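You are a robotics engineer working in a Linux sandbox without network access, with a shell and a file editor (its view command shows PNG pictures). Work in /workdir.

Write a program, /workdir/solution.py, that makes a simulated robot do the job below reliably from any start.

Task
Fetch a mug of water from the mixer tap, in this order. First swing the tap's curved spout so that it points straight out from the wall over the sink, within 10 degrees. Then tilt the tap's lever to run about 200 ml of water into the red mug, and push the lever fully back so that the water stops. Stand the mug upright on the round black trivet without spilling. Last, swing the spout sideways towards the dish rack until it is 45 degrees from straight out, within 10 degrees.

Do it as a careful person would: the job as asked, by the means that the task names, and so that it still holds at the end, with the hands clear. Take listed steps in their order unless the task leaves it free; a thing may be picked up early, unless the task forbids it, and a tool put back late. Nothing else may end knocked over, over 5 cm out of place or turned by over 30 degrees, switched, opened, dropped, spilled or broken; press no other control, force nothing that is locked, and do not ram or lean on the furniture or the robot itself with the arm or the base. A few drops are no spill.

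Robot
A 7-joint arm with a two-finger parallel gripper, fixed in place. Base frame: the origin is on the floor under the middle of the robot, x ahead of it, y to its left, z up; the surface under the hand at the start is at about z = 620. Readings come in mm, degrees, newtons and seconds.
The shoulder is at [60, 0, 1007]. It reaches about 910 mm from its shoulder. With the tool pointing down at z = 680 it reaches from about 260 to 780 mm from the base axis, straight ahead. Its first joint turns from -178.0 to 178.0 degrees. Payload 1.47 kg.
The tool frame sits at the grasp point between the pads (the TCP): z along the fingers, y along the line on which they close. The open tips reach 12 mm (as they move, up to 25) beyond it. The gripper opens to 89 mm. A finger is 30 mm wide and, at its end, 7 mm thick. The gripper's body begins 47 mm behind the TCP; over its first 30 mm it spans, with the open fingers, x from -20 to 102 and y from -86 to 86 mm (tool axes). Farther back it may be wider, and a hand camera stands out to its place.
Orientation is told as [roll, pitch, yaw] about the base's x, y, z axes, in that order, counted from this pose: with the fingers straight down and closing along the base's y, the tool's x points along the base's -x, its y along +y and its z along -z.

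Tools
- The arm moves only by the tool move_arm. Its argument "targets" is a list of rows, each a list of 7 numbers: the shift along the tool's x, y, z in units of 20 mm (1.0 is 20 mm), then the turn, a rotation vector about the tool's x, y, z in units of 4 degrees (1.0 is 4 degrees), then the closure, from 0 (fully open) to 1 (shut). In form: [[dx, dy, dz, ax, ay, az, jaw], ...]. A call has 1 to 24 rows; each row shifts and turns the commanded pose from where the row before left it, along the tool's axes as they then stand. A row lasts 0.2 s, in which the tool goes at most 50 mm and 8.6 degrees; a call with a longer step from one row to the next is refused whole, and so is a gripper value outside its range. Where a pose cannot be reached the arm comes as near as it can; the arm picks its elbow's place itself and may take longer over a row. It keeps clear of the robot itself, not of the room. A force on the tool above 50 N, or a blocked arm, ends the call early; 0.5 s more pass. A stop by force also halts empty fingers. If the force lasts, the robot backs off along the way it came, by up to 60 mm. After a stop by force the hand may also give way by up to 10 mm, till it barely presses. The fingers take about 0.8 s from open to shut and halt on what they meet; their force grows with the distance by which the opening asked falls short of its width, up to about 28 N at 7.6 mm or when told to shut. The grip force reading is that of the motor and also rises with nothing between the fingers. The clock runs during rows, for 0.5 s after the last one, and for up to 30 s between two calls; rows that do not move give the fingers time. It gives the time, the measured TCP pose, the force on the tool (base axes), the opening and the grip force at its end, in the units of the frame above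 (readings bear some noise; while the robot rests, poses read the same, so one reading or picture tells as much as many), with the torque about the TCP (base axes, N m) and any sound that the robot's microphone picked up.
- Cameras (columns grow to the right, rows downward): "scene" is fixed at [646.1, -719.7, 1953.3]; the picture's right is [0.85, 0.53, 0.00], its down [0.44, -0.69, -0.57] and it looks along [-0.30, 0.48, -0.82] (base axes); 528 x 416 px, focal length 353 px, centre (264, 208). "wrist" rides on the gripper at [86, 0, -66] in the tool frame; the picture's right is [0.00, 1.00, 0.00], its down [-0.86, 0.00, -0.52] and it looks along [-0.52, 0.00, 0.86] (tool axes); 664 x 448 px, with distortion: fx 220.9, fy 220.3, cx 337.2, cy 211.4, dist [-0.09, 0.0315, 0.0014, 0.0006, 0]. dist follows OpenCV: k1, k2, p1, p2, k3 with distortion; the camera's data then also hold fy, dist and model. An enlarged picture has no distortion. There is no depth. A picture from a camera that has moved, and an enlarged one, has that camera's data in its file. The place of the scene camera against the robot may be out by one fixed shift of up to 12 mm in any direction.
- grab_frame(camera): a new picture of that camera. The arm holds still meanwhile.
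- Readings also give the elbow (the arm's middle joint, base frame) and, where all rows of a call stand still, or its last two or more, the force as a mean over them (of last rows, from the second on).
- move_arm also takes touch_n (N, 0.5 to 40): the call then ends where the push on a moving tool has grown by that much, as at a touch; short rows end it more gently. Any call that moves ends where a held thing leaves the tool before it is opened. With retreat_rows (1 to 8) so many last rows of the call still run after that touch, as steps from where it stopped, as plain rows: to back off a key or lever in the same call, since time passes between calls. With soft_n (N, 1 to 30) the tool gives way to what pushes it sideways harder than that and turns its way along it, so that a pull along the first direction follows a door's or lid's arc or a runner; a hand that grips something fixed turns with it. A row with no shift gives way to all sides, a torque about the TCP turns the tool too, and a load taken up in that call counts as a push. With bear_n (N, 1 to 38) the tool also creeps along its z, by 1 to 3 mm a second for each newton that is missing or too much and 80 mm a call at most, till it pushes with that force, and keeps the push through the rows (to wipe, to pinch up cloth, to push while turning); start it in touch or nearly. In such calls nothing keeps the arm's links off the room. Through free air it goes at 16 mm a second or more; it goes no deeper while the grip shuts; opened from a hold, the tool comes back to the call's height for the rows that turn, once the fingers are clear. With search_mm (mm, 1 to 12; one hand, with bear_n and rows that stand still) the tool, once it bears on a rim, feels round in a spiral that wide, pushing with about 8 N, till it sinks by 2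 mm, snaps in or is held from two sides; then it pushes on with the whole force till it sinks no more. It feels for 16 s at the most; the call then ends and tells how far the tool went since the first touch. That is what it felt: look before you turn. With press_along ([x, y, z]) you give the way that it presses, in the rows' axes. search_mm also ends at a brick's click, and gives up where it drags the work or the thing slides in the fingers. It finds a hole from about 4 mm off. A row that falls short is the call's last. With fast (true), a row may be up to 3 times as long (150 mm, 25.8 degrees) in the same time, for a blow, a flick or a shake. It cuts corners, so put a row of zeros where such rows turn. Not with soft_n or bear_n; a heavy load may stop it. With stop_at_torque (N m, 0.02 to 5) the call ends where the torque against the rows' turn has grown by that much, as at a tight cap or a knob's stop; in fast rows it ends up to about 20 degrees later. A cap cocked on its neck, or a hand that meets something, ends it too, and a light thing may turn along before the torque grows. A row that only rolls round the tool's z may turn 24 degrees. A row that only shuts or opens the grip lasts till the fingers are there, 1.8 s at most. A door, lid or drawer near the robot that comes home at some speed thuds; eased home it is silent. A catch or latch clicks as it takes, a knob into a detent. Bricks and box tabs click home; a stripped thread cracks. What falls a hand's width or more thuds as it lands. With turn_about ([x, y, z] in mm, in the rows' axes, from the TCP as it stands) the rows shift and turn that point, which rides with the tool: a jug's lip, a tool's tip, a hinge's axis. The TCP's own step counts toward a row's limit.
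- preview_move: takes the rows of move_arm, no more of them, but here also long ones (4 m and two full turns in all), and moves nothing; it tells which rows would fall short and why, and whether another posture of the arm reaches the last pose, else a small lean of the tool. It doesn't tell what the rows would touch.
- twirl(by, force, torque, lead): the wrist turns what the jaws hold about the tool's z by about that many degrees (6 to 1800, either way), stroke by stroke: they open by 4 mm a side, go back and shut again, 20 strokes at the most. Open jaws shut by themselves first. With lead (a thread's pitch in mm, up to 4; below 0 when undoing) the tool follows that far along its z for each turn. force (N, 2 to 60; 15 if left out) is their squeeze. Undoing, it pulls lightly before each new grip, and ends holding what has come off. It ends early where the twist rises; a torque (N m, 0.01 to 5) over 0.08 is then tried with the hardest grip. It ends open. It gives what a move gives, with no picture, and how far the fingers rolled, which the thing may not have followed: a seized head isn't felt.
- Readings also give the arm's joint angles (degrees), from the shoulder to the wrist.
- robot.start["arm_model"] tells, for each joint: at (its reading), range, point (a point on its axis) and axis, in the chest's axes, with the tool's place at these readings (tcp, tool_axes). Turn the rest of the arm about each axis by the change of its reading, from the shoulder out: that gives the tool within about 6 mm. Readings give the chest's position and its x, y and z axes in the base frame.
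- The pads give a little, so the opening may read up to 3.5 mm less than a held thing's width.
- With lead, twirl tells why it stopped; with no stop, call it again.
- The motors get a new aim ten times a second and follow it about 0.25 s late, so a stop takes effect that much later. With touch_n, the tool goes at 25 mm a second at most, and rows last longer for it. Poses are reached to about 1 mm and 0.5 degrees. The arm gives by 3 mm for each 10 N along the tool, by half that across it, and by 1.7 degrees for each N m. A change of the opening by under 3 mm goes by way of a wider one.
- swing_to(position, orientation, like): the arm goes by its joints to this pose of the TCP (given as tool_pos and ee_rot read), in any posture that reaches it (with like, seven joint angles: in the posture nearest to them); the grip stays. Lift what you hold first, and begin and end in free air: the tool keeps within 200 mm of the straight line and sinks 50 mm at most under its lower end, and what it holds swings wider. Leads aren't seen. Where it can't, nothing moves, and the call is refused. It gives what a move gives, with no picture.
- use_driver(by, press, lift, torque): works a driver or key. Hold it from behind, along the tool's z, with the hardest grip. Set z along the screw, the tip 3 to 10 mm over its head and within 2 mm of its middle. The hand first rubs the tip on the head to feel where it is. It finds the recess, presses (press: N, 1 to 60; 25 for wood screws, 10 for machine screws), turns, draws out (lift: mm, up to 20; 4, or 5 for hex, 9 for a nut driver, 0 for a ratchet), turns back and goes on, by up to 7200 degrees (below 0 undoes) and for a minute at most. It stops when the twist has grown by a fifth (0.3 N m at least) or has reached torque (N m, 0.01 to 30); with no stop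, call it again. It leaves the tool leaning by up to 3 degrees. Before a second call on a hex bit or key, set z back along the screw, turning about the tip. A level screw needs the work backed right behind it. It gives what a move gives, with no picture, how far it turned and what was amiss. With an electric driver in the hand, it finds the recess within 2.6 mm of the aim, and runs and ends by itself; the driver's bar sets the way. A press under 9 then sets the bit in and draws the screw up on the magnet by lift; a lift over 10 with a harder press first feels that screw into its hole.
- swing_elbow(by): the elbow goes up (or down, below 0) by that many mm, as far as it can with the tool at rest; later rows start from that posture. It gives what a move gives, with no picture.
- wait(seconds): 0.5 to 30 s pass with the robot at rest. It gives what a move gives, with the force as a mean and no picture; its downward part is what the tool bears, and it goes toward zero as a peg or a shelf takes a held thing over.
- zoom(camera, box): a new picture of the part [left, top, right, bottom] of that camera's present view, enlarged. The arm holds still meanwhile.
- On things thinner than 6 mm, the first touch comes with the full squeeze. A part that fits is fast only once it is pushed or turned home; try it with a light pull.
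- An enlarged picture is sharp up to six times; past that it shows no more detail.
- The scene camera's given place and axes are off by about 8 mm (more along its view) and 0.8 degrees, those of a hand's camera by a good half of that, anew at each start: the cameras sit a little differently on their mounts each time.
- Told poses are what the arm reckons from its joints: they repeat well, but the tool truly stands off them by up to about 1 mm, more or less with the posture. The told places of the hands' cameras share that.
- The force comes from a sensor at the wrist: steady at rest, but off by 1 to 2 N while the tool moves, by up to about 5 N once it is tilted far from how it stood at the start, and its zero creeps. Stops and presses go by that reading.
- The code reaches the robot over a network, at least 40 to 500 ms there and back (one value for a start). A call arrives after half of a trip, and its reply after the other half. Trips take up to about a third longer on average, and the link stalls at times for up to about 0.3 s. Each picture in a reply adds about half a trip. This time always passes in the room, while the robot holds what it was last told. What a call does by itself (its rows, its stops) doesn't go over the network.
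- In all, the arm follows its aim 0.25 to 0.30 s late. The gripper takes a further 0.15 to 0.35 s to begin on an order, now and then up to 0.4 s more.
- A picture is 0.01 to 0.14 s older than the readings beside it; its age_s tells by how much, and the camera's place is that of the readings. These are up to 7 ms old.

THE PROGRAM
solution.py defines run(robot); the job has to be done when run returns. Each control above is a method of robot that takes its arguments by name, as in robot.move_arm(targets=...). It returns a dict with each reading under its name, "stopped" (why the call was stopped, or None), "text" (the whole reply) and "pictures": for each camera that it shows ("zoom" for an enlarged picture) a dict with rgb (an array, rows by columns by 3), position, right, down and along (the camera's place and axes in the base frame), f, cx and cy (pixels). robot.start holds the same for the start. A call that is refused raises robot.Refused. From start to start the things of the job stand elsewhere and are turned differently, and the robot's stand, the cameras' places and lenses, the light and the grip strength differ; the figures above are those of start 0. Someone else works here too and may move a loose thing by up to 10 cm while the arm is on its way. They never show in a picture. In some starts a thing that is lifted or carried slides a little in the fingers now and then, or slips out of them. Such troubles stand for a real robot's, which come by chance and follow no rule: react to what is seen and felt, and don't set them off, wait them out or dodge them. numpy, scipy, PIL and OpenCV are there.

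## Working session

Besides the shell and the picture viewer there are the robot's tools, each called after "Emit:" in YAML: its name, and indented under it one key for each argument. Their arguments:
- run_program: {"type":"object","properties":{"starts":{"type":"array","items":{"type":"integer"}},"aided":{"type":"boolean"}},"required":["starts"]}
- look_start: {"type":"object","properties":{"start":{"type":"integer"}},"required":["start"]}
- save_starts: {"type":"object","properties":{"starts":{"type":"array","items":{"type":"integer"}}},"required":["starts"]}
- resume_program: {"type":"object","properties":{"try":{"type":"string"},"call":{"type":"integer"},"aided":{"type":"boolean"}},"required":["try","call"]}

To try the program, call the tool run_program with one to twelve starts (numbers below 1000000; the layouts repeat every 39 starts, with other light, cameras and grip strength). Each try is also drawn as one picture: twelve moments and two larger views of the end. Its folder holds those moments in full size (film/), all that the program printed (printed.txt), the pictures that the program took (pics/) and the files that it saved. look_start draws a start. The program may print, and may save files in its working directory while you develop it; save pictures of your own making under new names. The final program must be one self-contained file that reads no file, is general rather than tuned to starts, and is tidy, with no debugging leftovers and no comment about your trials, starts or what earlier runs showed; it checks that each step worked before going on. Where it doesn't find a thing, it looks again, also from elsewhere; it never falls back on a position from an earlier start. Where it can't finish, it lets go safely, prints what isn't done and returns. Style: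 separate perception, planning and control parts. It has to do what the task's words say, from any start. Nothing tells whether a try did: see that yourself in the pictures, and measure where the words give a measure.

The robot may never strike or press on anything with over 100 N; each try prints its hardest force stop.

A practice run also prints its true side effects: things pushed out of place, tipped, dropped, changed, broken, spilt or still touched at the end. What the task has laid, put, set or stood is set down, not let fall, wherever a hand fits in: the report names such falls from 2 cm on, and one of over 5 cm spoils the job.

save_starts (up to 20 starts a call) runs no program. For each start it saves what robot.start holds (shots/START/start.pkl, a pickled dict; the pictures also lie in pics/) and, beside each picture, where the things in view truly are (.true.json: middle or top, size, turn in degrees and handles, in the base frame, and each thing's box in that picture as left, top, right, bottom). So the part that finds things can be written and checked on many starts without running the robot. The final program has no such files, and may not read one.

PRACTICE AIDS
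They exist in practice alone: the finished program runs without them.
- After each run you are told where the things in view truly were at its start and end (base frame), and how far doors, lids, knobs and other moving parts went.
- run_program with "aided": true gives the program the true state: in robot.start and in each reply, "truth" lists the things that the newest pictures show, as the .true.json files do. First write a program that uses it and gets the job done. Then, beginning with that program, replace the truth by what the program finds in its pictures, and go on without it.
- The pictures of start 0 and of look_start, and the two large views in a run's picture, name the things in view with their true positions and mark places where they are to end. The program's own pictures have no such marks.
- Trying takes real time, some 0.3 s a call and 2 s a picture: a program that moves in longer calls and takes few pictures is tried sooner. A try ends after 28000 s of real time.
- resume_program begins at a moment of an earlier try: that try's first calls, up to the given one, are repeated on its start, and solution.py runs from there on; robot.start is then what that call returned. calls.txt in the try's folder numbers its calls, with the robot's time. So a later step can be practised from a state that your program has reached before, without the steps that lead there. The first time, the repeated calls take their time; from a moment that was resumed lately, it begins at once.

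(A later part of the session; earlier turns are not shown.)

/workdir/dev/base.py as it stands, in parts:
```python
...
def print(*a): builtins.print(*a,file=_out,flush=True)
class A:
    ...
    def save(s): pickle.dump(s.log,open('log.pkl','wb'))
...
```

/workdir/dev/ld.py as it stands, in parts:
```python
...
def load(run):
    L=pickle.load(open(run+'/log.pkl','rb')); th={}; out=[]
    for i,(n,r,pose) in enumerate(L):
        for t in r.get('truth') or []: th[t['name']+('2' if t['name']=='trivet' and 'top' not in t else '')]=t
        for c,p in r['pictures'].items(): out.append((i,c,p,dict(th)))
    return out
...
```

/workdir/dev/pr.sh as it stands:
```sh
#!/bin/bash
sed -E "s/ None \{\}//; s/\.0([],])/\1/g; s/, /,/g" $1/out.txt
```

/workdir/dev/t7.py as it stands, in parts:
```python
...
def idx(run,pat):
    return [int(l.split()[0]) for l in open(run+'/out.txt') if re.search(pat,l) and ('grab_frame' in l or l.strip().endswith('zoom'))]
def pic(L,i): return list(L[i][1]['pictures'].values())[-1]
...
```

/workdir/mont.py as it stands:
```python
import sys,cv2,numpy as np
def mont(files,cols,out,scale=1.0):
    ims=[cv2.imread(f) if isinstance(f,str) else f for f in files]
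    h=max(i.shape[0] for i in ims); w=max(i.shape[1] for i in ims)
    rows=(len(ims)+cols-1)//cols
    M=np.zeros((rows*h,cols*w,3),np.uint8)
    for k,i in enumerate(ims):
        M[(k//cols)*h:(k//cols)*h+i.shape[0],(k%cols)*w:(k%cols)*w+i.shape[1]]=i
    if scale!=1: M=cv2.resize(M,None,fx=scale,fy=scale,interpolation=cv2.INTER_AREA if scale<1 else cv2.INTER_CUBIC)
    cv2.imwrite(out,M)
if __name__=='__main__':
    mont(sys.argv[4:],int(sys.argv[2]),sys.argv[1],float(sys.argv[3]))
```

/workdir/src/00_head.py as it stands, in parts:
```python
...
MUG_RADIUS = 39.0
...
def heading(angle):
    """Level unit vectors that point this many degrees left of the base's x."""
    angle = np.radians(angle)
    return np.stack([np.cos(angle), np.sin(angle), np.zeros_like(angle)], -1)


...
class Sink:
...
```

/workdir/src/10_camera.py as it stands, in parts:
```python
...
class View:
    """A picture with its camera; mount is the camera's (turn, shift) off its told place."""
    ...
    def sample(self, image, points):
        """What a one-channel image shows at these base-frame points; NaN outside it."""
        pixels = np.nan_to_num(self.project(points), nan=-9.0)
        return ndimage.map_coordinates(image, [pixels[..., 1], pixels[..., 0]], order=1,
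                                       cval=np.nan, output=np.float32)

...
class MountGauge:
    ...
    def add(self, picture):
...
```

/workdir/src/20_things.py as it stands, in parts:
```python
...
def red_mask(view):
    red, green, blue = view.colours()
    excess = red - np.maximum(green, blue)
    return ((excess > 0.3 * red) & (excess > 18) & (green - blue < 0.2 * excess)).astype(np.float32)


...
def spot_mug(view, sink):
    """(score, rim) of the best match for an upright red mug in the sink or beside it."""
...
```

```bash
cd /workdir && dev/pr.sh runs/010_start14 | tail -40; ls runs/010_start14 runs/010_start14/film
```

```text
26 find_mug_and_trivet/search_mug/look_for/glance/wide grab_frame
27 find_mug_and_trivet/search_mug/look_for/glance/close_up zoom
   # glance 0.67 [ 280.3 -541.8  940.9]
28 hover_over_mug/go/follow 7 51.4 [279.1,-542.4,1012.3] F [0.6,1.4,-1.6] w 88.4 q [-29,2,-39,119,3,29,-2]
29 check_or_pour/hover_over_mug/close_up/settle 0 52.8 [279.8,-542.4,1012] F [0.72,1.24,-1.59] w 88.4 q [-29,2,-39,119,3,29,-2]
30 fill_mug/check_or_pour/hover_over_mug/close_up zoom
   # rim [ 279.6 -539.5  942.6] 1.00
   # mug 1.00 270.00 0.93
31 check_or_pour/look_for/see_water/close_up zoom
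   # rim [ 279.6 -539.6  942.9] 1.00
   # water 80.00 0.06 0.44
32 stand_mug_under_outlet/check_or_move/hover_over_mug/close_up zoom
   # rim [ 279.6 -539.5  942.7] 1.00
   # mug 1.00 270.00 0.92
33 move_mug/pick_up_mug/follow 3 55.9 [280.3,-539,965.8] F [0.5,1.3,-1.5] w 88.4 q [-30,6,-38,124,8,22,-6]
34 move_mug/pick_up_mug/feel_to/settle 0 57.3 [280.3,-539.1,966.1] F [0.68,1.27,-1.45] w 88.4 q [-30,6,-38,124,8,22,-6]
35 move_mug/pick_up_mug/feel_to 5 60.2 [279.4,-540,916.9] F [0.9,1.2,-1.7] w 88.4 q [-34,12,-33,126,19,15,-14]
36 move_mug/pick_up_mug/grip 3 62.2 [279.7,-539.7,917] F [1.07,2.48,-1.41] w 78.0 q [-34,12,-33,126,19,15,-15]
37 move_mug/pick_up_mug/follow 4 64.1 [278.6,-540.2,958.5] F [-0.3,1.1,-0.2] w 78.0 q [-31,7,-37,124,10,20,-8]
38 check_or_move/move_mug/follow 24 69.7 [311.7,-235.9,959] F [0.5,-4.6,7.7] w 78.0 q [-23,-22,-34,139,18,67,-113]
39 check_or_move/move_mug/follow 24 72.8 [360.4,-95.7,950.2] F [-0.7,0.2,-0.3] w 0.0 q [-12,-26,-23,146,22,68,-112] STOP stopped in row 12: the held thing left the tool; the commanded pose is {}
40 check_or_move/move_mug/follow 1 73.8 [360.3,-97.2,950.4] F [-0.86,-0.26,0.25] w 0.0 q [-12,-26,-23,146,22,68,-112]
41 check_or_move/move_mug/grip 3 76.5 [360.2,-97.2,950.4] F [-0.85,-0.27,0.27] w 88.7 q [-12,-26,-23,146,22,68,-112]
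42 look_for/glance/wide/settle 0 77.9 [360.2,-97.2,950.4] F [-0.81,-0.27,0.24] w 88.7 q [-12,-26,-23,146,22,68,-112]
43 move_mug/search_mug/look_for/glance/wide grab_frame
44 move_mug/search_mug/look_for/glance/close_up zoom
   # glance 0.00 None
   # NOT SEEN an upright red mug
45 look_for/go/follow 5 80.8 [484.9,-22.6,1046] F [-1.1,-0.5,0.1] w 88.7 q [-1,-13,-22,126,42,74,-107]
46 look_for/glance/wide/settle 0 82.2 [484.6,-22.9,1046] F [-0.98,-0.46,0.27] w 88.7 q [-1,-13,-22,126,42,74,-107]
47 move_mug/search_mug/look_for/glance/wide grab_frame
48 move_mug/search_mug/look_for/glance/close_up zoom
   # glance 0.00 None
   # NOT SEEN an upright red mug
49 look_for/go/follow 1 84.2 [484.5,-22.9,1045.9] F [-1,-0.4,0.2] w 88.7 q [-1,-13,-22,126,42,74,-108]
50 look_for/glance/wide/settle 0 85.6 [484.6,-22.9,1046] F [-0.94,-0.48,0.29] w 88.7 q [-1,-13,-22,126,42,74,-108]
51 move_mug/search_mug/look_for/glance/wide grab_frame
52 move_mug/search_mug/look_for/glance/close_up zoom
   # glance 0.00 None
   # NOT SEEN an upright red mug
runs/010_start14:
calls.txt
film
film.png
log.pkl
out.txt
pics
printed.txt
solution.py

runs/010_start14/film:
00_0s.png
01_5s.png
02_16s.png
03_22s.png
04_28s.png
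05_40s.png
06_45s.png
07_57s.png
08_64s.png
09_70s.png
10_82s.png
11_87s.png
```

View /workdir/runs/010_start14/film.png

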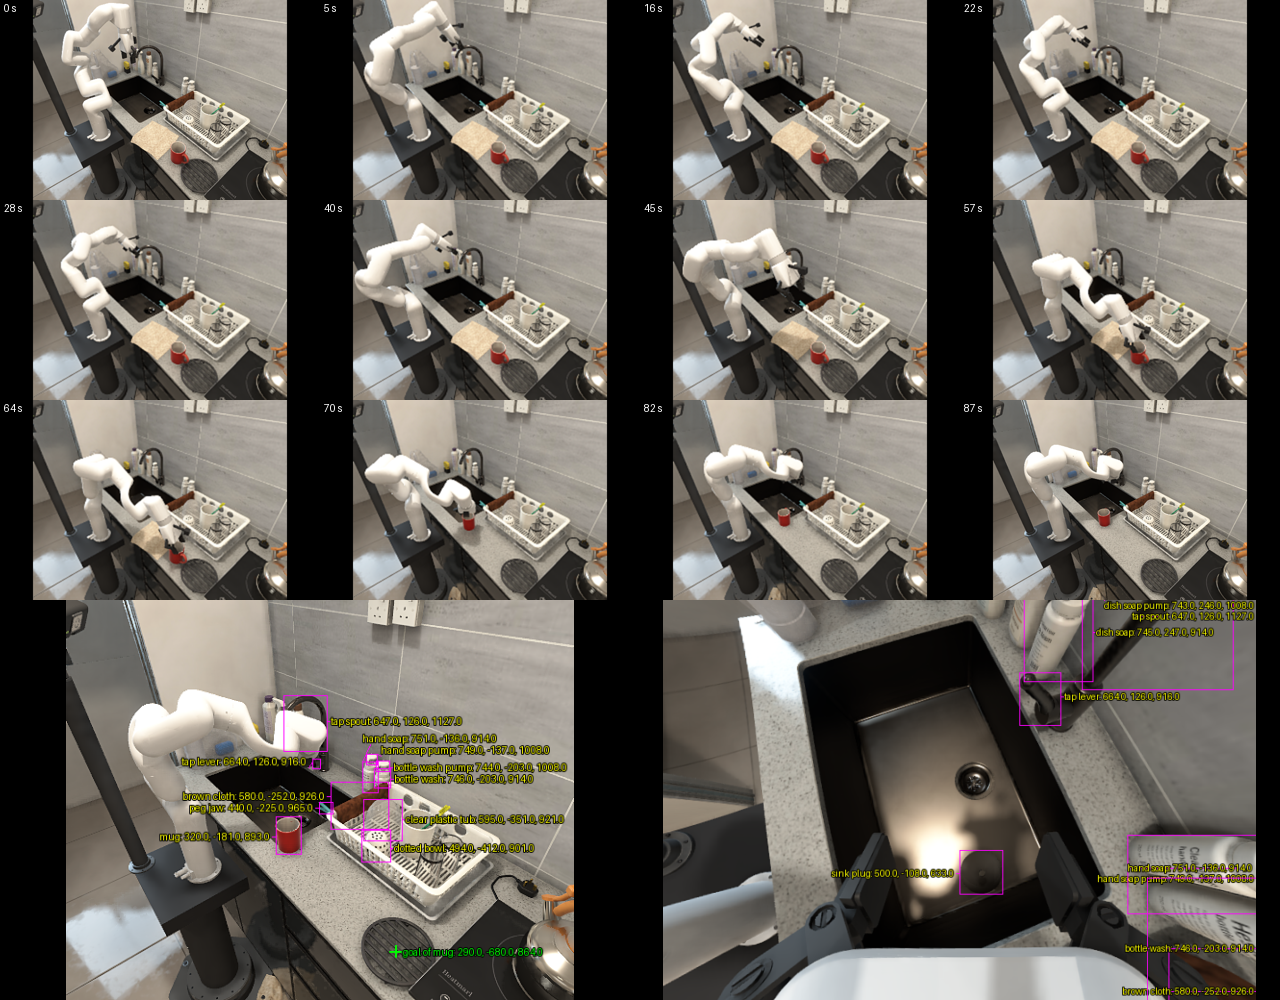

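```bash
cd /workdir && dev/pr.sh runs/010_start19 | sed -n '45,100p' | cut -c1-200; ls runs/010_start14/pics | tail -30
```

```text
   # rim [ 279.8 -539.2  942.6] 1.00
   # water 15.50 0.02 0.43
32 stand_mug_under_outlet/check_or_move/hover_over_mug/close_up zoom
   # rim [ 279.8 -539.2  942.5] 1.00
   # mug 1.00 270.00 0.92
33 move_mug/pick_up_mug/follow 3 49.4 [279.8,-538.5,966.9] F [-0.3,-0.2,-0.5] w 88.8 q [-30,6,-38,124,8,22,-6]
34 move_mug/pick_up_mug/feel_to/settle 0 50.6 [279.8,-538.5,967] F [-0.29,-0.33,-0.38] w 88.8 q [-30,6,-38,124,8,22,-6]
35 move_mug/pick_up_mug/feel_to 6 53.2 [279.2,-538.8,916.4] F [-0.4,-0.3,-0.4] w 88.8 q [-34,12,-33,126,19,15,-14]
36 move_mug/pick_up_mug/grip 3 55.1 [279.5,-539.2,916.1] F [-0.27,-0.21,-0.39] w 78.0 q [-34,12,-33,126,19,15,-14]
37 move_mug/pick_up_mug/follow 5 56.9 [280.8,-538.5,958.5] F [0.9,0.1,0.2] w 78.0 q [-31,7,-37,124,10,20,-7]
38 check_or_move/move_mug/follow 24 62.3 [310.1,-234.7,958.4] F [-0.4,-3.6,5.5] w 78.0 q [-23,-22,-35,140,18,67,-113]
39 check_or_move/move_mug/follow 24 67.8 [452.8,30.5,840.1] F [0.2,0,-2.7] w 78.0 q [4,-3,-11,147,48,40,-116]
40 check_or_move/move_mug/follow 12 70.8 [505.9,129.2,731.1] F [-1,-0.1,0.9] w 78.0 q [12,24,0,133,77,26,-130]
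41 move_mug/set_down_mug/wide/settle 0 72.0 [506,128.9,731.1] F [-1.02,0.51,0.93] w 78.0 q [12,24,0,133,77,26,-130]
42 check_or_move/move_mug/set_down_mug/wide grab_frame
   # held 0.78
   # rim [503.8 122.3 723.5] 0.56
   # slid [ -2.1  -6.9 -33.6]
43 move_mug/set_down_mug/follow 2 73.4 [508.3,135.2,747] F [0.1,-0.2,-2.7] w 78.0 q [12,21,0,134,75,26,-127]
44 move_mug/set_down_mug/upward_force/settle 0 74.6 [508.4,135,747] F [0.18,-0.22,-2.8] w 78.0 q [12,21,0,134,75,26,-127]
45 move_mug/set_down_mug/feel_to 11 77.3 [508.3,134.6,730.9] F [0.1,-0.4,-2.8] w 78.0 q [12,24,0,133,77,26,-129] STOP stopped in row 10: the force on the tool changed by as much as was ask {}
46 move_mug/set_down_mug/follow 1 78.1 [509.1,135.2,730.8] F [-1.4,0,4] w 78.0 q [12,24,0,132,76,26,-128]
47 move_mug/set_down_mug/upward_force/settle 0 79.3 [509.2,135.2,730.8] F [-1.3,0.05,3.79] w 78.0 q [12,24,0,132,76,26,-129]
   # down 2.00 [1.1 0.2 7.5] 6.59
48 set_down_mug/let_go_of_mug/grip 3 81.4 [509.2,135.2,730.8] F [0.08,-0.27,-0.36] w 88.8 q [12,24,0,132,76,26,-128]
49 set_down_mug/let_go_of_mug/follow 5 83.1 [507.5,134.9,824.4] F [0.1,0.1,0] w 88.8 q [14,8,-3,138,58,31,-109]
50 hover_over_mug/go/follow 1 83.9 [506.6,128.3,785.1] F [0.2,-0.2,0] w 88.8 q [12,14,-2,137,66,29,-118]
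51 check_or_move/hover_over_mug/close_up/settle 0 85.1 [506,129.1,785.6] F [0.22,-0.04,0.01] w 88.8 q [12,14,-2,137,66,29,-118]
52 stand_mug_under_outlet/check_or_move/hover_over_mug/close_up zoom
   # rim [488.4  77.1 715.9] 1.00
   # mug 1.00 50.00 0.72
53 hover_over_mug/go/follow 2 86.5 [488.4,76.9,785.4] F [0.2,-0.2,0.2] w 88.8 q [8,11,-5,140,63,32,-123]
54 check_or_move/hover_over_mug/close_up/settle 0 87.7 [488.4,76.7,785.4] F [0.19,-0.18,0.02] w 88.8 q [8,11,-5,140,63,32,-123]
55 stand_mug_under_outlet/check_or_move/hover_over_mug/close_up zoom
   # rim [488.3  76.9 716. ] 1.00
   # mug 1.00 48.00 0.92
56 move_mug/pick_up_mug/follow 3 89.2 [489,76.9,740.8] F [0.1,-0.3,0.1] w 88.8 q [6,19,-3,138,73,30,-133]
57 move_mug/pick_up_mug/feel_to/settle 0 90.5 [488.7,77,741] F [0.12,-0.12,-0.04] w 88.8 q [6,19,-3,138,73,30,-133]
58 move_mug/pick_up_mug/feel_to 6 93.2 [488.5,76.3,689.2] F [0.1,-0.1,0.2] w 88.8 q [4,29,0,134,83,28,-145]
59 move_mug/pick_up_mug/grip 3 95.4 [488.5,76.2,689.2] F [0.24,0.08,0.13] w 0.0 q [4,29,0,134,83,28,-145]
60 pick_up_mug/let_go_of_mug/grip 3 97.7 [488.5,76.2,689.2] F [0.33,0.05,0.12] w 88.8 q [4,29,0,134,83,28,-145]
61 pick_up_mug/let_go_of_mug/follow 5 99.3 [488.2,76.4,785.3] F [0.3,-0.4,0] w 88.8 q [7,11,-4,141,64,32,-124]
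   # SETBACK the fingers missed the mug
62 check_or_move/hover_over_mug/close_up/settle 0 100.5 [488.7,76.3,785.4] F [0.17,-0.27,-0.04] w 88.8 q [7,11,-4,141,64,32,-124]
63 stand_mug_under_outlet/check_or_move/hover_over_mug/close_up zoom
   # rim [424.4 152.4 716.5] 1.00
   # mug 0.90 34.00 0.24
64 hover_over_mug/go/follow 3 102.8 [425,151.5,786.5] F [0,-0.2,0.2] w 88.8 q [14,4,4,151,76,24,-122]
65 check_or_move/hover_over_mug/close_up/settle 0 104.1 [424.9,151.5,786.6] F [0.11,-0.23,0.1] w 88.8 q [14,4,4,151,76,24,-122]
66 stand_mug_under_outlet/check_or_move/hover_over_mug/close_up zoom
   # rim [424.3 152.6 716.2] 1.00
   # mug 1.00 52.00 0.92
67 move_mug/pick_up_mug/follow 3 106.4 [424,152.9,740.4] F [0.1,-0.2,0.2] w 88.8 q [14,14,5,147,91,22,-139]
68 move_mug/pick_up_mug/feel_to/settle 0 107.6 [423.9,152.9,740.4] F [0.29,-0.13,0.1] w 88.8 q [14,14,5,147,91,22,-139]
69 move_mug/pick_up_mug/feel_to 6 110.2 [424.5,152.8,690] F [0.3,-0.2,0.1] w 88.8 q [16,25,2,142,104,23,-153]
70 move_mug/pick_up_mug/grip 3 112.4 [424.2,152.9,690.1] F [0.37,-0.08,0.29] w 78.8 q [16,24,2,142,105,23,-153]
015_wrist.json
015_wrist.png
016_wrist.json
016_wrist.png
029_wrist.json
029_wrist.png
033_wrist.json
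033_wrist.png
034_wrist.json
034_wrist.png
035_zoom.json
035_zoom.png
039_zoom.json
039_zoom.png
040_zoom.json
040_zoom.png
041_zoom.json
041_zoom.png
056_wrist.json
056_wrist.png
057_zoom.json
057_zoom.png
061_wrist.json
061_wrist.png
062_zoom.json
062_zoom.png
065_wrist.json
065_wrist.png
066_zoom.json
066_zoom.png
```

```bash
cd /workdir && python3 -c "
from PIL import Image
import glob
fs=['runs/010_start14/film/07_57s.png','runs/010_start14/film/08_64s.png','runs/010_start14/film/09_70s.png','runs/010_start14/film/10_82s.png']
ims=[Image.open(f) for f in fs]; print(ims[0].size)
W=Image.new('RGB',(1440,1200))
for i,im in enumerate(ims):
    W.paste(im.crop((170,190,410,390)).resize((720,600),Image.LANCZOS),((i%2)*720,(i//2)*600))
W.save('view/a.png')
"; cat runs/010_start14/printed.txt | head -20; ls runs/010_start19/film; grep -n "" runs/010_start14/calls.txt | sed -n 30,45p | cut -c1-200
```

```text
(640, 400)
Stopped because an upright red mug cannot be seen. Not done: run about 200 ml into the mug and shut the tap; stand the mug on the trivet; swing the spout towards the dish rack.
00_0s.png
01_19s.png
02_37s.png
03_48s.png
04_68s.png
05_85s.png
06_103s.png
07_124s.png
08_148s.png
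09_165s.png
10_201s.png
11_237s.png
30:30 53.1 s zoom
31:31 53.7 s zoom
32:32 54.2 s zoom
33:33 55.9 s move_arm
34:34 57.3 s wait
35:35 60.2 s move_arm
36:36 62.2 s move_arm
37:37 64.1 s move_arm
38:38 69.7 s move_arm
39:39 72.8 s move_arm
40:40 73.8 s move_arm
41:41 76.5 s move_arm
42:42 77.9 s wait
43:43 78.2 s grab_frame
44:44 78.7 s zoom
45:45 80.8 s move_arm
```

View /workdir/view/a.png

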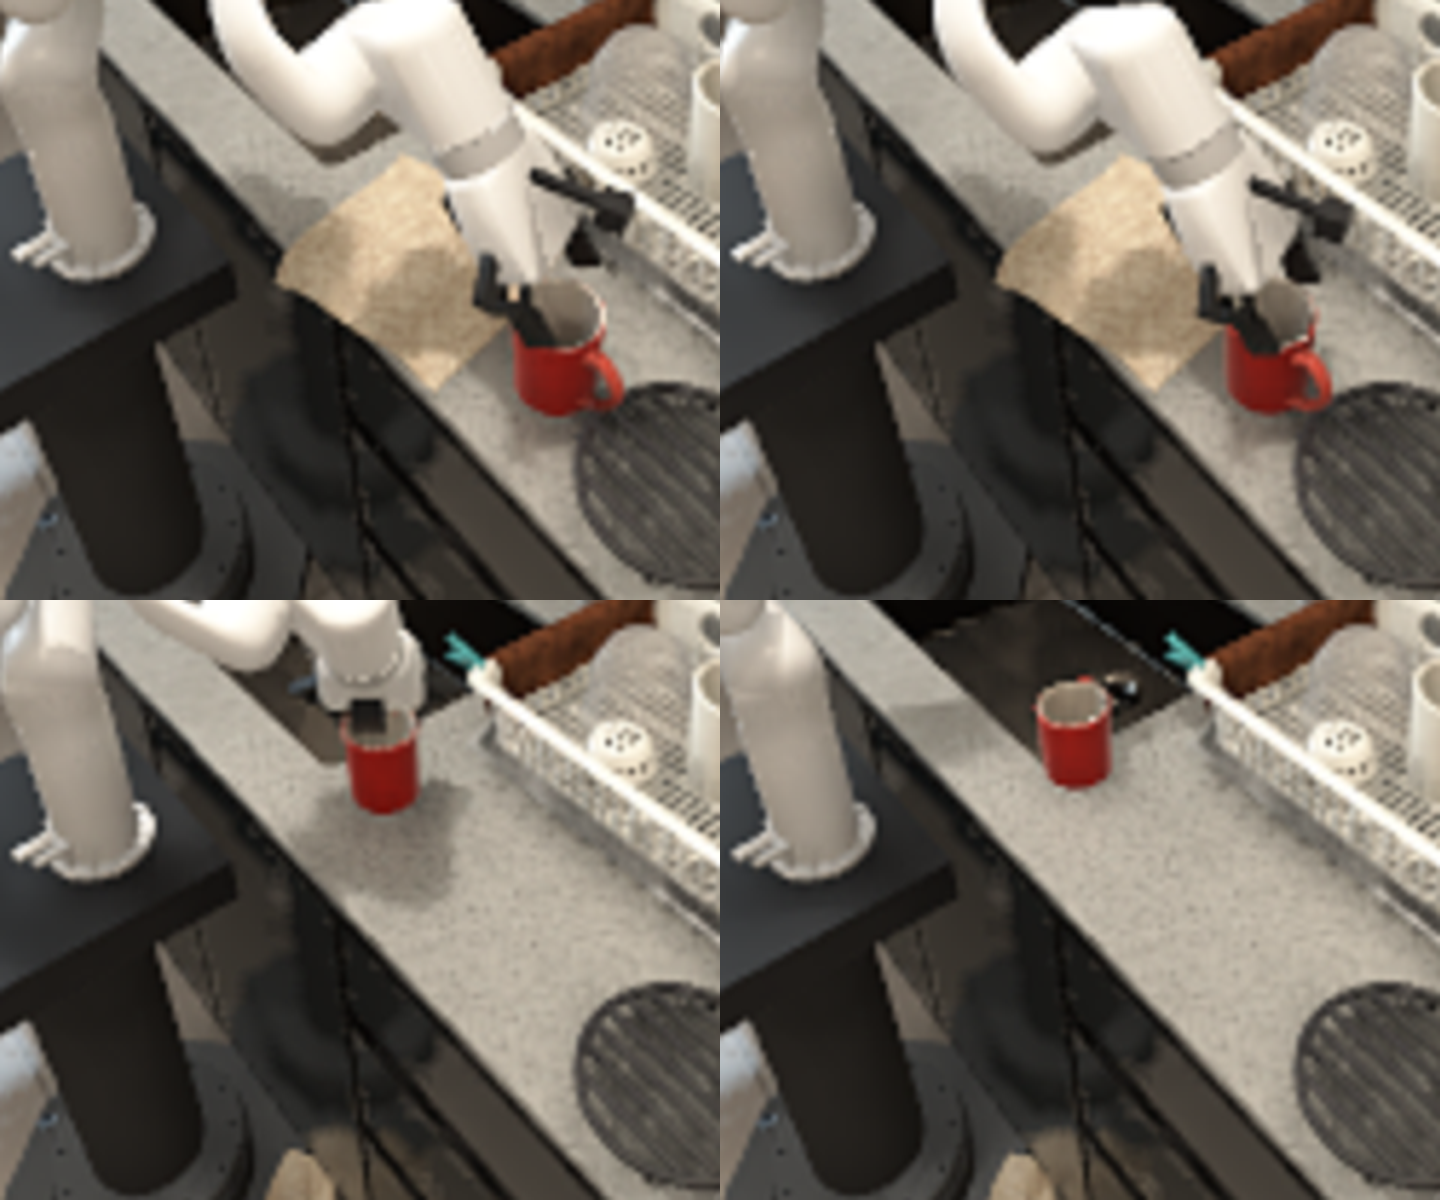

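```bash
cd /workdir && for r in runs/00[5-9]* runs/010*; do [ -f $r/out.txt ] && { echo -n "${r#runs/}: "; grep -E "# slid|left the tool|SETBACK" $r/out.txt | sed -E "s/ q \[[^]]*\]//; s/  +/ /g" | cut -c1-150 | tr '\n' ';'; echo; }; done; python3 - <<'E'
import pickle
L=pickle.load(open('/workdir/runs/010_start14/log.pkl','rb'))
for i in (36,37,38,39): print(i,L[i][0],list(L[i][1].get('pictures',{}).keys()),L[i][1]['text'][:700],'\n')
E
```

```text
007_start1: 
007_start3: 
007_start4: 
007_start5: 
007_start6: 82 carry 139.8 [556.9, 26.5, 757.4] F [0.7, -0.3, 0.1] [-0.01, 0.07, 0.03] el [217, -105, 1237] w 0.0 15.4 stopped in row 9: the held thing left the t;
008_start0:  # slid [-1.1 -0.9 -0.1]; # slid [-1. -0.9 -0.3];
008_start2:  # slid [ 1.9 -1.8 -6.3]; # slid [ -2. -1.2 -15.7];
008_start6:  # slid [-0.1 2. -4.8]; # slid [ -0.6 -0.3 -14.3];
008_start7:  # slid [ 1.2 -0.3 0.2]; # slid [-1.6 0.8 -0.7];
009_start0:  # slid [ 0.7 -0.8 -0.6]; # slid [-0.3 -1.4 -1. ];
009_start10:  # slid [ 0.5 1.5 -0. ]; # slid [ -1. 1.5 -18.1];
009_start11:  # slid [ -0.6 0.8 -11.9]; # slid [-0.6 -0.1 -0.1];
009_start2:  # slid [-0.2 -1.6 -1. ]; # slid [ 0.3 -1. -0.9];
009_start8:  # slid [-0.1 -0.2 -0.7]; # slid [-0.6 -1.4 -0.5];
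009_start9:  # slid [-0.4 -0.1 -0.1]; # slid [-1.3 -0.9 0.1];
010_start1:  # slid [ -0. -0.3 -11.3]; # slid [ 0.3 0.4 -4.4];
010_start12:  # slid [-0.2 1.6 -6.4]; # slid [ -0.3 0.8 -10.2];
010_start13:  # slid [-0.6 1.7 -5.4]; # slid [ 0.1 0. -5.7];
010_start14: 39 check_or_move/move_mug/follow 24 72.8 [360.4, -95.7, 950.2] F [-0.7, 0.2, -0.3] w 0.0 STOP stopped in row 12: the held thing left the tool; the com;
010_start15:  # slid [-0.2 0.6 -0.4]; # slid [-0.5 -0.5 -0.6];
010_start16:  # slid [ 1.1 0.4 -1.5]; # slid [-1.4 -0.3 -1.2];
010_start17:  # slid [ -1.5 -3.2 -36.9]; # slid [ -0.6 1.9 -10.4];
010_start18:  # slid [1.1 1. 0.3]; # slid [-1.3 0.1 -0.2];
010_start19:  # slid [ -2.1 -6.9 -33.6]; # SETBACK the fingers missed the mug; # slid [ 0. 0.1 -0.4]; # slid [ 0.1 0.4 -1.8];
010_start20:  # slid [ 0.9 -1.1 -0.7]; # slid [-1.2 -3.2 0.5];
010_start21:  # slid [-1.3 0.3 -0.4]; # slid [ 0.2 -0.3 -0.1];
010_start3:  # slid [ 0.9 -0.2 0.1]; # slid [ 0.1 1.4 -0.2];
36 move_arm [] t: 62.2
tool_pos: [279.7, -539.7, 917.0]
ee_rot: [0.0, 29.9, 112.4]
wrist_force: [1.6, 3.6, -1.7]
mean force: [1.07, 2.48, -1.41]
wrist_torque: [-0.29, 0.01, -0.04]
gripper_width: 78.0
finger_force: 27.7
joint angles: [-34.4, 11.6, -32.7, 126.1, 19.3, 14.9, -14.7]
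elbow: [128.0, -80.9, 1284.9]
joints allow a turn about the tool's z of: [220.0, -220.0]
chest position: [-0.1, 0.2, 1007.1]
chest axes: [[1.0, 0.0, 0.0], [0.0, 1.0, -0.0001], [0.0, 0.0001, 1.0]] 

37 move_arm [] t: 64.1
tool_pos: [278.6, -540.2, 958.5]
ee_rot: [0.1, 30.1, 112.2]
wrist_force: [-0.3, 1.1, -0.2]
wrist_torque: [-0.33, 0.06, -0.09]
gripper_width: 78.0
finger_force: 27.5
joint angles: [-31.0, 7.0, -37.1, 124.0, 10.4, 20.5, -7.7]
elbow: [109.9, -67.1, 1292.9]
joints allow a turn about the tool's z of: [220.0, -170.0]
chest position: [-0.2, 0.1, 1007.1]
chest axes: [[1.0, 0.0, 0.0001], [0.0, 1.0, 0.0], [-0.0001, 0.0, 1.0]] 

38 move_arm [] t: 69.7
tool_pos: [311.7, -235.9, 959.0]
ee_rot: [1.0, 29.7, -129.6]
wrist_force: [0.5, -4.6, 7.7]
wrist_torque: [-0.22, -0.17, -0.03]
gripper_width: 78.0
finger_force: 28.2
joint angles: [-23.2, -21.6, -34.2, 139.2, 18.3, 67.2, -113.3]
elbow: [-14.0, -0.9, 1294.9]
joints allow a turn about the tool's z of: [300.0, -130.0]
chest position: [-0.1, -0.0, 1007.1]
chest axes: [[1.0, 0.0, 0.0], [0.0, 1.0, 0.0001], [0.0, -0.0001, 1.0]] 

39 move_arm [] t: 72.8
tool_pos: [360.4, -95.7, 950.2]
ee_rot: [-0.9, 30.7, -110.4]
wrist_force: [-0.7, 0.2, -0.3]
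wrist_torque: [0.0, -0.09, -0.05]
gripper_width: 0.0
finger_force: 22.7
joint angles: [-12.0, -25.5, -23.3, 145.7, 21.7, 67.5, -112.5]
elbow: [-25.2, -3.2, 1291.9]
joints allow a turn about the tool's z of: [300.0, -130.0]
chest position: [0.0, 0.1, 1007.1]
chest axes: [[1.0, 0.0001, -0.0001], [-0.0001, 1.0, 0.0], [0.0001, 0.0, 1.0]]
stopped in row 12: the held thing left the tool; the commanded pose is now the measured one 
```

```bash
cd /workdir && for r in runs/009* runs/010*; do echo -n "${r#runs/}: "; grep -E "pick_up_mug/grip|pick_up_mug/follow [45]|move_mug/follow" $r/out.txt | sed -E "s/.*F \[([^]]*)\].*/\1/; s/, /,/g" | tr '\n' ' ' | cut -c1-260; echo; done
```

```text
009_start0: 0.45,-0.35,0.02 0.0,0.1,-3.0 -0.2,-0.2,-2.7 -0.4,0.0,-2.9 -0.2,-0.4,-3.2 -0.08,-0.06,0.3 -0.1,-0.2,-4.7 -0.1,-0.2,-4.8 0.1,-0.5,-4.8 0.4,-0.4,-4.5 

009_start10: -0.02,-0.18,0.06 0.1,-0.2,-3.1 -0.1,0.4,-2.9 0.3,0.3,-3.1 0.0,0.4,-3.2 0.14,0.51,-0.08 -0.1,0.5,-4.9 -0.1,0.4,-4.7 0.2,0.0,-4.5 0.2,0.1,-4.9 

009_start11: 0.06,-0.69,-0.33 0.4,-1.3,-3.5 -0.7,1.1,-3.0 -0.9,1.3,-3.2 -0.9,1.5,-3.0 -0.93,1.49,0.2 -0.9,1.3,-4.7 -0.7,1.6,-4.8 -0.6,0.3,-5.0 -0.2,-0.8,-5.0 

009_start2: -0.1,0.08,0.64 0.2,-0.1,-2.7 -0.3,0.1,-3.0 -0.3,-0.2,-2.8 -0.5,0.0,-3.2 -0.04,-0.1,0.32 -0.3,0.0,-4.7 -0.4,0.3,-4.9 -0.3,0.3,-4.2 -0.3,0.1,-4.0 

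009_start8: 0.0,0.28,0.79 -0.4,0.2,-2.6 0.1,-0.9,-3.2 -0.1,-0.8,-3.1 -0.3,-0.6,-3.1 0.13,-1.01,-0.32 0.4,-1.1,-5.1 0.4,-1.3,-5.3 -0.4,-0.4,-4.3 -0.1,0.1,-3.7 

009_start9: -0.08,0.28,0.08 -0.2,-0.1,-2.7 -0.2,-0.8,-3.1 0.2,-0.3,-2.5 -0.1,-0.6,-2.6 -0.1,-0.26,0.36 -0.1,-0.2,-4.6 -0.1,-0.3,-4.4 -0.8,-0.1,-4.6 -0.4,0.0,-4.5 

010_start1: -0.55,-0.46,0.35 -0.7,-0.3,-2.7 -0.5,-0.9,-2.3 -0.5,-1.1,-2.4 -0.6,-1.4,-2.5 -0.94,-1.03,0.72 -0.9,-1.2,-4.3 -1.0,-1.1,-4.6 -1.0,-0.7,-4.6 -0.9,0.5,-4.3 

010_start12: -0.07,0.58,1.21 -0.1,-0.4,-1.8 0.4,0.0,-2.9 0.2,-0.1,-3.2 0.3,0.1,-3.3 -0.51,0.3,1.07 0.0,0.4,-5.5 0.1,0.4,-5.5 0.0,0.5,-4.6 -0.8,-0.3,-4.4 

010_start13: -0.59,0.53,1.34 -0.7,0.4,-2.9 -0.5,0.5,-2.8 -0.6,0.2,-2.7 -0.3,0.4,-2.7 -0.24,-0.22,1.38 -0.3,0.0,-5.0 -0.3,0.1,-4.9 -0.5,0.4,-5.0 -0.9,-0.1,-4.7 

010_start14: 1.07,2.48,-1.41 -0.3,1.1,-0.2 0.5,-4.6,7.7 -0.7,0.2,-0.3 -0.86,-0.26,0.25 

010_start15: 0.69,1.95,-0.18 0.0,0.1,-3.7 -1.0,-1.1,-3.0 -0.8,-0.5,-2.6 -0.9,-0.9,-2.9 -0.74,-0.59,0.48 -1.2,-0.4,-4.4 -1.1,-0.6,-4.4 -0.2,-0.5,-5.2 0.2,0.4,-5.5 

010_start16: 0.27,0.01,1.63 0.5,-0.7,-2.7 0.3,0.1,-3.1 0.0,-0.4,-2.4 0.0,-0.3,-2.9 0.23,-0.16,0.26 0.3,-0.3,-5.1 0.2,-0.4,-5.4 0.2,-0.1,-5.4 0.5,-0.6,-5.1 

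010_start17: 0.04,-0.03,0.29 0.2,0.0,-3.0 0.4,0.0,-3.0 0.3,0.0,-3.0 0.2,0.0,-2.9 0.39,0.13,0.18 0.4,0.2,-5.0 0.2,0.2,-5.1 0.5,0.1,-4.8 0.5,0.1,-4.9 

010_start18: 0.3,1.42,0.24 0.0,0.3,-3.1 0.0,-0.3,-2.8 0.0,-0.1,-3.0 -0.4,-0.4,-2.8 -0.28,0.07,0.3 -0.3,-0.1,-4.9 -0.3,-0.1,-4.5 -0.7,-0.1,-4.9 0.1,0.0,-4.9 

010_start19: -0.27,-0.21,-0.39 0.9,0.1,0.2 -0.4,-3.6,5.5 0.2,0.0,-2.7 -1.0,-0.1,0.9 0.24,0.08,0.13 0.37,-0.08,0.29 0.5,0.0,-2.6 0.2,-0.3,-2.9 -0.48,0.1,1.75 0.2,0.3,-5.2 0.5,0.2,-5.1 -0.3,-0.4,-5.8 -0.2,0.0,-5.7 

010_start20: 1.06,-0.42,0.99 0.6,-0.1,-3.1 -0.4,0.7,-3.5 -0.8,0.7,-3.4 0.6,0.1,-3.9 -0.3,1.4,-0.33 0.1,0.6,-5.4 -0.2,0.5,-5.3 0.1,-0.5,-5.5 0.6,-0.7,-5.1 

010_start21: -0.43,0.43,-1.31 -0.2,0.3,-4.3 0.3,-1.4,-2.7 0.2,-1.7,-2.7 0.5,-1.7,-2.5 0.45,-1.69,0.73 0.4,-1.6,-4.6 0.0,-1.7,-4.6 0.0,-0.6,-5.9 -0.1,0.4,-6.4 

010_start3: -1.08,-0.06,0.62 -0.6,-0.2,-2.6 -0.2,0.4,-3.3 -0.2,0.9,-3.1 -0.1,0.6,-3.2 0.02,1.73,-0.13 0.2,0.9,-5.9 0.2,0.6,-5.9 0.1,0.8,-4.7 0.0,0.0,-4.3 
```

```bash
cd /workdir && cat dev/show.py dev/t7.py dev/ld.py; grep -nE "run_water|work_lever|see_tilt" runs/010_start21/out.txt | cut -c1-170; python3 - <<'E'
import json,glob
f=sorted(glob.glob('/workdir/shots/0/**/*scene*.true.json',recursive=True))[0]
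d=json.load(open(f))
for t in (d if isinstance(d,list) else d.get('things',d)):
    print(t if isinstance(t,str) else {k:v for k,v in t.items() if k!='box'})
E
```

```text
import pickle,sys,cv2
sys.path.append('/workdir')
from mont import mont
L=pickle.load(open(sys.argv[1]+'/log.pkl','rb')); ims=[]
for i in map(int,sys.argv[3:]):
    im=list(L[i][1]['pictures'].values())[-1]['rgb'][:,:,::-1].copy(); cv2.putText(im,str(i),(5,25),0,.8,(0,255,0),2); ims.append(im)
mont(ims,min(3,len(ims)),'/workdir/view/a.png',float(sys.argv[2]))
exec(open('/workdir/dev/ld.py').read())
import re
def idx(run,pat):
    return [int(l.split()[0]) for l in open(run+'/out.txt') if re.search(pat,l) and ('grab_frame' in l or l.strip().endswith('zoom'))]
def pic(L,i): return list(L[i][1]['pictures'].values())[-1]
if __name__=='__main__':
    ims=[]
    for run,pat in (('runs/008_start2','see_tilt'),('runs/008_start7','see_tilt'),('runs/008_start7','see_trivet')):
        L=pickle.load(open(run+'/log.pkl','rb'))
        for i in idx(run,pat)[-2:]: ims.append(pic(L,i)['rgb'][:,:,::-1].copy())
    mont(ims,3,'view/a.png',1)
import sys,time,pickle,glob,json; sys.path+=['/workdir/dev','/workdir']
from mont import mont
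import numpy as np
np.set_printoptions(precision=2,suppress=True,linewidth=170)
DB=[]; VERB=[False]
def fmt(a): return ' '.join(('%.2f'%x if isinstance(x,(float,np.floating)) else str({k:round(float(v),2) for k,v in x.items()}) if isinstance(x,dict) else str(x)) for x in a)
def DBG(*a):
    DB.append(a)
    if VERB[0]: print('   ',fmt(a))
for f in sorted(glob.glob('/workdir/src/[0-3]*.py')): exec(compile(open(f).read(),f,'exec'))
def ortho(v,o,a,b,w,h,s):
    g=np.mgrid[0:h,0:w]; X=np.array(o)+g[1][...,None]*s*np.array(a)+g[0][...,None]*s*np.array(b)
    m=np.nan_to_num(v.project(X),nan=-9).astype(np.float32)
    return cv2.remap(v.rgb[:,:,::-1].copy(),m[...,0],m[...,1],cv2.INTER_CUBIC)
def load(run):
    L=pickle.load(open(run+'/log.pkl','rb')); th={}; out=[]
    for i,(n,r,pose) in enumerate(L):
        for t in r.get('truth') or []: th[t['name']+('2' if t['name']=='trivet' and 'top' not in t else '')]=t
        for c,p in r['pictures'].items(): out.append((i,c,p,dict(th)))
    return out
def truemug(th):
    m=th['mug']; return np.r_[(np.array(m['centre'])-19*heading(m['yaw']))[:2],m['foot_top_z'][1]],m['yaw']
76:53 run_water/go/follow 10 94.0 [585.9, -23.4, 1045.0] F [0.1, -2.5, 0.4] w 88.9 q [-47, 7, 28, 106, 44, 73, -105] None {}
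77:54 run_water/go/follow 17 98.2 [688.9, 31.9, 1008.2] F [-0.2, -4.3, 0.1] w 43.9 q [-34, 28, 22, 96, 66, 68, 16] None {}
79:56 run_water/see_tilt/look_for/wide grab_frame
85:61 work_lever/__init__/_tilt_to 3 108.4 [726.3, 127.8, 967.6] F [-10.6, -5.5, -2.8] w 17.9 q [-24, 35, 24, 92, 67, 56, 19] None {}
86:62 work_lever/pour/_tilt_to 3 109.7 [711.5, 127.8, 953.6] F [-1.6, -4.5, -0.1] w 17.9 q [-28, 34, 29, 100, 79, 53, -6] None {}
88:63 work_lever/pour/_tilt_to 21 114.5 [726.1, 127.6, 967.7] F [-11.0, -5.8, -1.4] w 18.5 q [-24, 35, 25, 92, 67, 56, 19] None {}
89:64 work_lever/ease_off/_tilt_to 3 115.8 [726.0, 127.6, 967.7] F [-4.4, -4.6, 0.0] w 17.9 q [-24, 35, 25, 92, 68, 56, 18] None {}
93:68 check_or_shut/see_tilt/look_for/wide grab_frame
95:69 run_water/go/follow 17 125.7 [585.5, -23.6, 1045.5] F [0.3, -2.5, 0.4] w 44.5 q [-44, 6, 25, 106, 45, 73, -105] None {}
{'name': 'tap spout', 'centre': [665.0, 227.0, 1127.0], 'handles': [[579.0, 299.0, 1156.0]], 'moves': 'turns', 'axis': [0.0, 0.0, 1.0], 'pivot': [726.0, 176.0, 946.0], 'now': -40.0, 'shut_open': [0.0, 60.0]}
{'name': 'mug', 'centre': [235.0, -477.0, 893.0], 'size': [116.0, 78.0, 95.0], 'yaw': -179.0, 'tilt': 0, 'foot_top_z': [846.0, 941.0], 'handles': [[181.0, -479.0, 901.0]]}
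{'name': 'trivet', 'top': [290.0, -630.0, 864.0], 'size': [122.0, 122.0], 'yaw': -90.0}
{'name': 'peg jaw', 'centre': [440.0, -175.0, 965.0], 'moves': 'turns', 'axis': [-1.0, 0.0, 0.0], 'pivot': [440.0, -181.0, 958.0], 'now': -1.8, 'shut_open': [-12.0, 22.0]}
{'name': 'clothes peg', 'centre': [440.0, -176.0, 950.0], 'size': [62.0, 9.0, 10.0], 'yaw': -90.0, 'tilt': 1, 'foot_top_z': [945.0, 955.0]}
```

```bash
cd /workdir && python3 dev/show.py runs/010_start21 1 56 68; grep -l "beige" shots/*/pics/*.true.json | head -2; python3 - <<'E'
import json,glob
seen=set()
for f in sorted(glob.glob('/workdir/shots/*/pics/*.true.json')):
    d=json.load(open(f))
    for t in (d if isinstance(d,list) else d.get('things',d)):
        if 'beige' in t['name'] or t['name']=='mug':
            s=str({k:v for k,v in t.items() if k not in('box','size','handles')})
            if s not in seen: seen.add(s); print(f.split('/')[3],s[:400])
E
```

```text
shots/17/pics/000_scene.true.json
shots/17/pics/000_wrist.true.json
0 {'name': 'mug', 'centre': [235.0, -477.0, 893.0], 'yaw': -179.0, 'tilt': 0, 'foot_top_z': [846.0, 941.0]}
1 {'name': 'mug', 'centre': [223.0, -485.0, 893.0], 'yaw': 177.0, 'tilt': 0, 'foot_top_z': [846.0, 941.0]}
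10 {'name': 'mug', 'centre': [330.0, -608.0, 894.0], 'yaw': -90.0, 'tilt': 0, 'foot_top_z': [846.0, 942.0]}
11 {'name': 'mug', 'centre': [380.0, -558.0, 894.0], 'yaw': -90.0, 'tilt': 0, 'foot_top_z': [846.0, 942.0]}
12 {'name': 'mug', 'centre': [280.0, -508.0, 894.0], 'yaw': -90.0, 'tilt': 0, 'foot_top_z': [846.0, 942.0]}
13 {'name': 'mug', 'centre': [280.0, -608.0, 894.0], 'yaw': -90.0, 'tilt': 0, 'foot_top_z': [846.0, 942.0]}
14 {'name': 'mug', 'centre': [280.0, -558.0, 894.0], 'yaw': -90.0, 'tilt': 0, 'foot_top_z': [846.0, 942.0]}
17 {'name': 'beige cloth', 'centre': [277.0, -295.0, 848.0], 'corners': [[401.0, -381.0, 848.0], [357.0, -159.0, 850.0], [154.0, -205.0, 821.0], [188.0, -431.0, 850.0]], 'top_z': 854.0, 'own_corners': [[154.0, -205.0, 821.0], [188.0, -431.0, 850.0], [401.0, -381.0, 848.0], [357.0, -159.0, 850.0]], 'lies_open': 0.99}
2 {'name': 'mug', 'centre': [267.0, -579.0, 893.0], 'yaw': 3.0, 'tilt': 0, 'foot_top_z': [846.0, 941.0]}
23 {'name': 'beige cloth', 'centre': [277.0, -395.0, 848.0], 'corners': [[401.0, -481.0, 848.0], [357.0, -259.0, 850.0], [154.0, -305.0, 821.0], [188.0, -531.0, 850.0]], 'top_z': 854.0, 'own_corners': [[154.0, -305.0, 821.0], [188.0, -531.0, 850.0], [401.0, -481.0, 848.0], [357.0, -259.0, 850.0]], 'lies_open': 0.99}
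24 {'name': 'beige cloth', 'centre': [277.0, -345.0, 848.0], 'corners': [[401.0, -431.0, 848.0], [357.0, -209.0, 850.0], [154.0, -255.0, 821.0], [188.0, -481.0, 850.0]], 'top_z': 854.0, 'own_corners': [[154.0, -255.0, 821.0], [188.0, -481.0, 850.0], [401.0, -431.0, 848.0], [357.0, -209.0, 850.0]], 'lies_open': 0.99}
3 {'name': 'mug', 'centre': [334.0, -582.0, 893.0], 'yaw': 3.0, 'tilt': 0, 'foot_top_z': [846.0, 941.0]}
35 {'name': 'beige cloth', 'centre': [277.0, -345.0, 848.0], 'corners': [[402.0, -431.0, 848.0], [357.0, -209.0, 850.0], [154.0, -255.0, 821.0], [188.0, -481.0, 850.0]], 'top_z': 854.0, 'own_corners': [[154.0, -255.0, 821.0], [188.0, -481.0, 850.0], [402.0, -431.0, 848.0], [357.0, -209.0, 850.0]], 'lies_open': 0.99}
4 {'name': 'mug', 'centre': [330.0, -508.0, 894.0], 'yaw': -90.0, 'tilt': 0, 'foot_top_z': [846.0, 942.0]}
4 {'name': 'beige cloth', 'centre': [327.0, -295.0, 848.0], 'corners': [[452.0, -381.0, 848.0], [407.0, -159.0, 850.0], [204.0, -205.0, 821.0], [238.0, -431.0, 850.0]], 'top_z': 854.0, 'own_corners': [[204.0, -205.0, 821.0], [238.0, -431.0, 850.0], [452.0, -381.0, 848.0], [407.0, -159.0, 850.0]], 'lies_open': 0.99}
```

View /workdir/view/a.png

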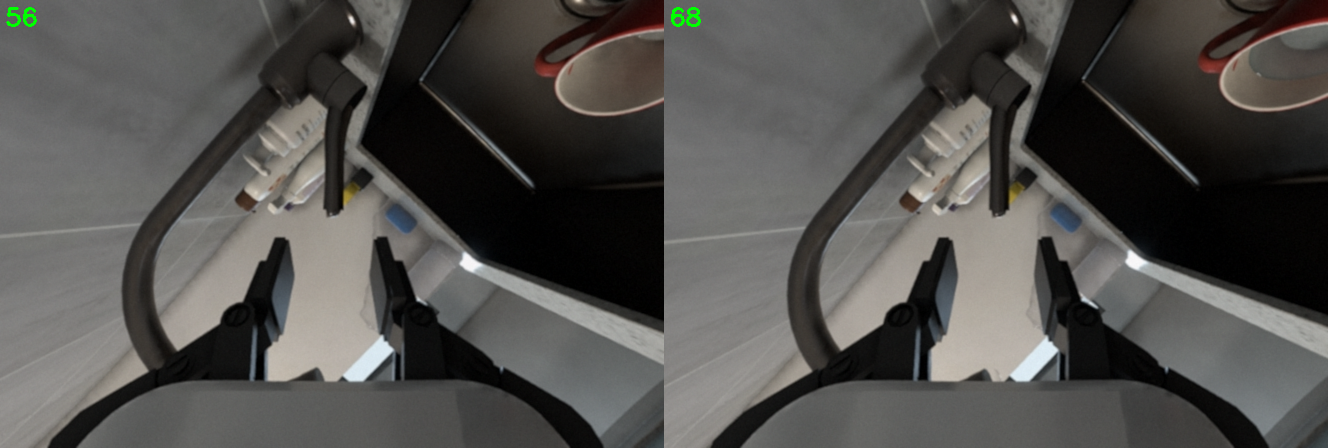

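```bash
cd /workdir && cat > dev/t9.py <<'E'
__name__='x'
exec(open('/workdir/dev/t7.py').read())
def last_rim(run,i):
    rim=None
    for l in open(run+'/out.txt'):
        if l[0].isdigit() and int(l.split()[0])>=i: break
        m=re.search(r'# rim \[(.*)\]',l)
        if m: rim=np.array(m.group(1).split(),float)
    return rim
def ring_share(view,rim,slack):
    ring=rim+MUG_RADIUS*heading(np.arange(0,360,10.))
    size=2*int(np.ceil(slack*view.focal[0]/np.linalg.norm(rim-view.origin)))+1
    s=view.sample(cv2.dilate(red_mask(view),np.ones((size,size))),ring)
    return np.isfinite(s).mean(), np.nanmean(s)
ims=[]
for run in sorted(glob.glob('runs/009*')+glob.glob('runs/010*')):
    I=idx(run,'run_water/see_tilt')
    if not I: continue
    L=pickle.load(open(run+'/log.pkl','rb')); v=View(pic(L,I[0])); rim=last_rim(run,I[0])
    c=[np.array(re.search(r'\[(.*)\]',l).group(1).split(),float) for l in open(run+'/out.txt') if '# sink' in l][-1]
    sink=Sink(c[:3],c[3])
    s,r=spot_mug(v,sink)
    print(run,v.focal,np.array(ring_share(v,rim,12)),'spot %.2f'%s,None if r is None else r-rim)
    ims.append(v.rgb[:200,440:,::-1].copy())
mont(ims,6,'view/a.png',1)
E
python3 dev/t9.py
```

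```text
runs/009_start0 [220.9 220.3] [0.69 0.6 ] spot 0.22 [ 2.95  1.   -1.8 ]
runs/009_start10 [220.9 220.3] [0.64 0.61] spot 0.29 [ 1.58  9.6  -1.5 ]
runs/009_start11 [220.9 220.3] [0.64 0.48] spot 0.22 [ 9.77 55.09 -1.7 ]
runs/009_start2 [220.9 220.3] [0.64 0.69] spot 0.34 [ 3.33  9.25 -0.8 ]
runs/009_start8 [220.9 220.3] [0.64 0.87] spot 0.29 [ 2.36  3.74 -0.1 ]
runs/009_start9 [220.9 220.3] [0.69 0.51] spot 0.20 [ 4.05 -6.31 -1.  ]
runs/010_start1 [220.9 220.3] [0.72 0.66] spot 0.29 [ 6.35 -2.73 -1.  ]
runs/010_start12 [220.9 220.3] [0.64 0.65] spot 0.24 [-2.94  7.04 -0.7 ]
runs/010_start13 [220.9 220.3] [0.61 0.64] spot 0.25 [-0.62 66.85 -0.5 ]
runs/010_start15 [220.9 220.3] [0.64 0.7 ] spot 0.24 [-5.38  3.13 -0.9 ]
runs/010_start16 [220.9 220.3] [0.64 0.7 ] spot 0.24 [15.71 60.11 -0.2 ]
runs/010_start17 [220.9 220.3] [0.67 0.79] spot 0.34 [-5.6 10.1 -0.6]
runs/010_start18 [220.9 220.3] [0.67 0.62] spot 0.25 [-5.29  0.56 -0.8 ]
runs/010_start19 [220.9 220.3] [0.64 0.74] spot 0.22 [ 2.04 -1.79 -0.2 ]
runs/010_start20 [220.9 220.3] [0.64 0.61] spot 0.24 [ 0.23  7.2  -2.1 ]
runs/010_start21 [220.9 220.3] [0.67 0.54] spot 0.24 [ 5.74  4.81 -1.5 ]
runs/010_start3 [220.9 220.3] [0.61 0.55] spot 0.22 [-5.76  7.72 -1.6 ]
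```

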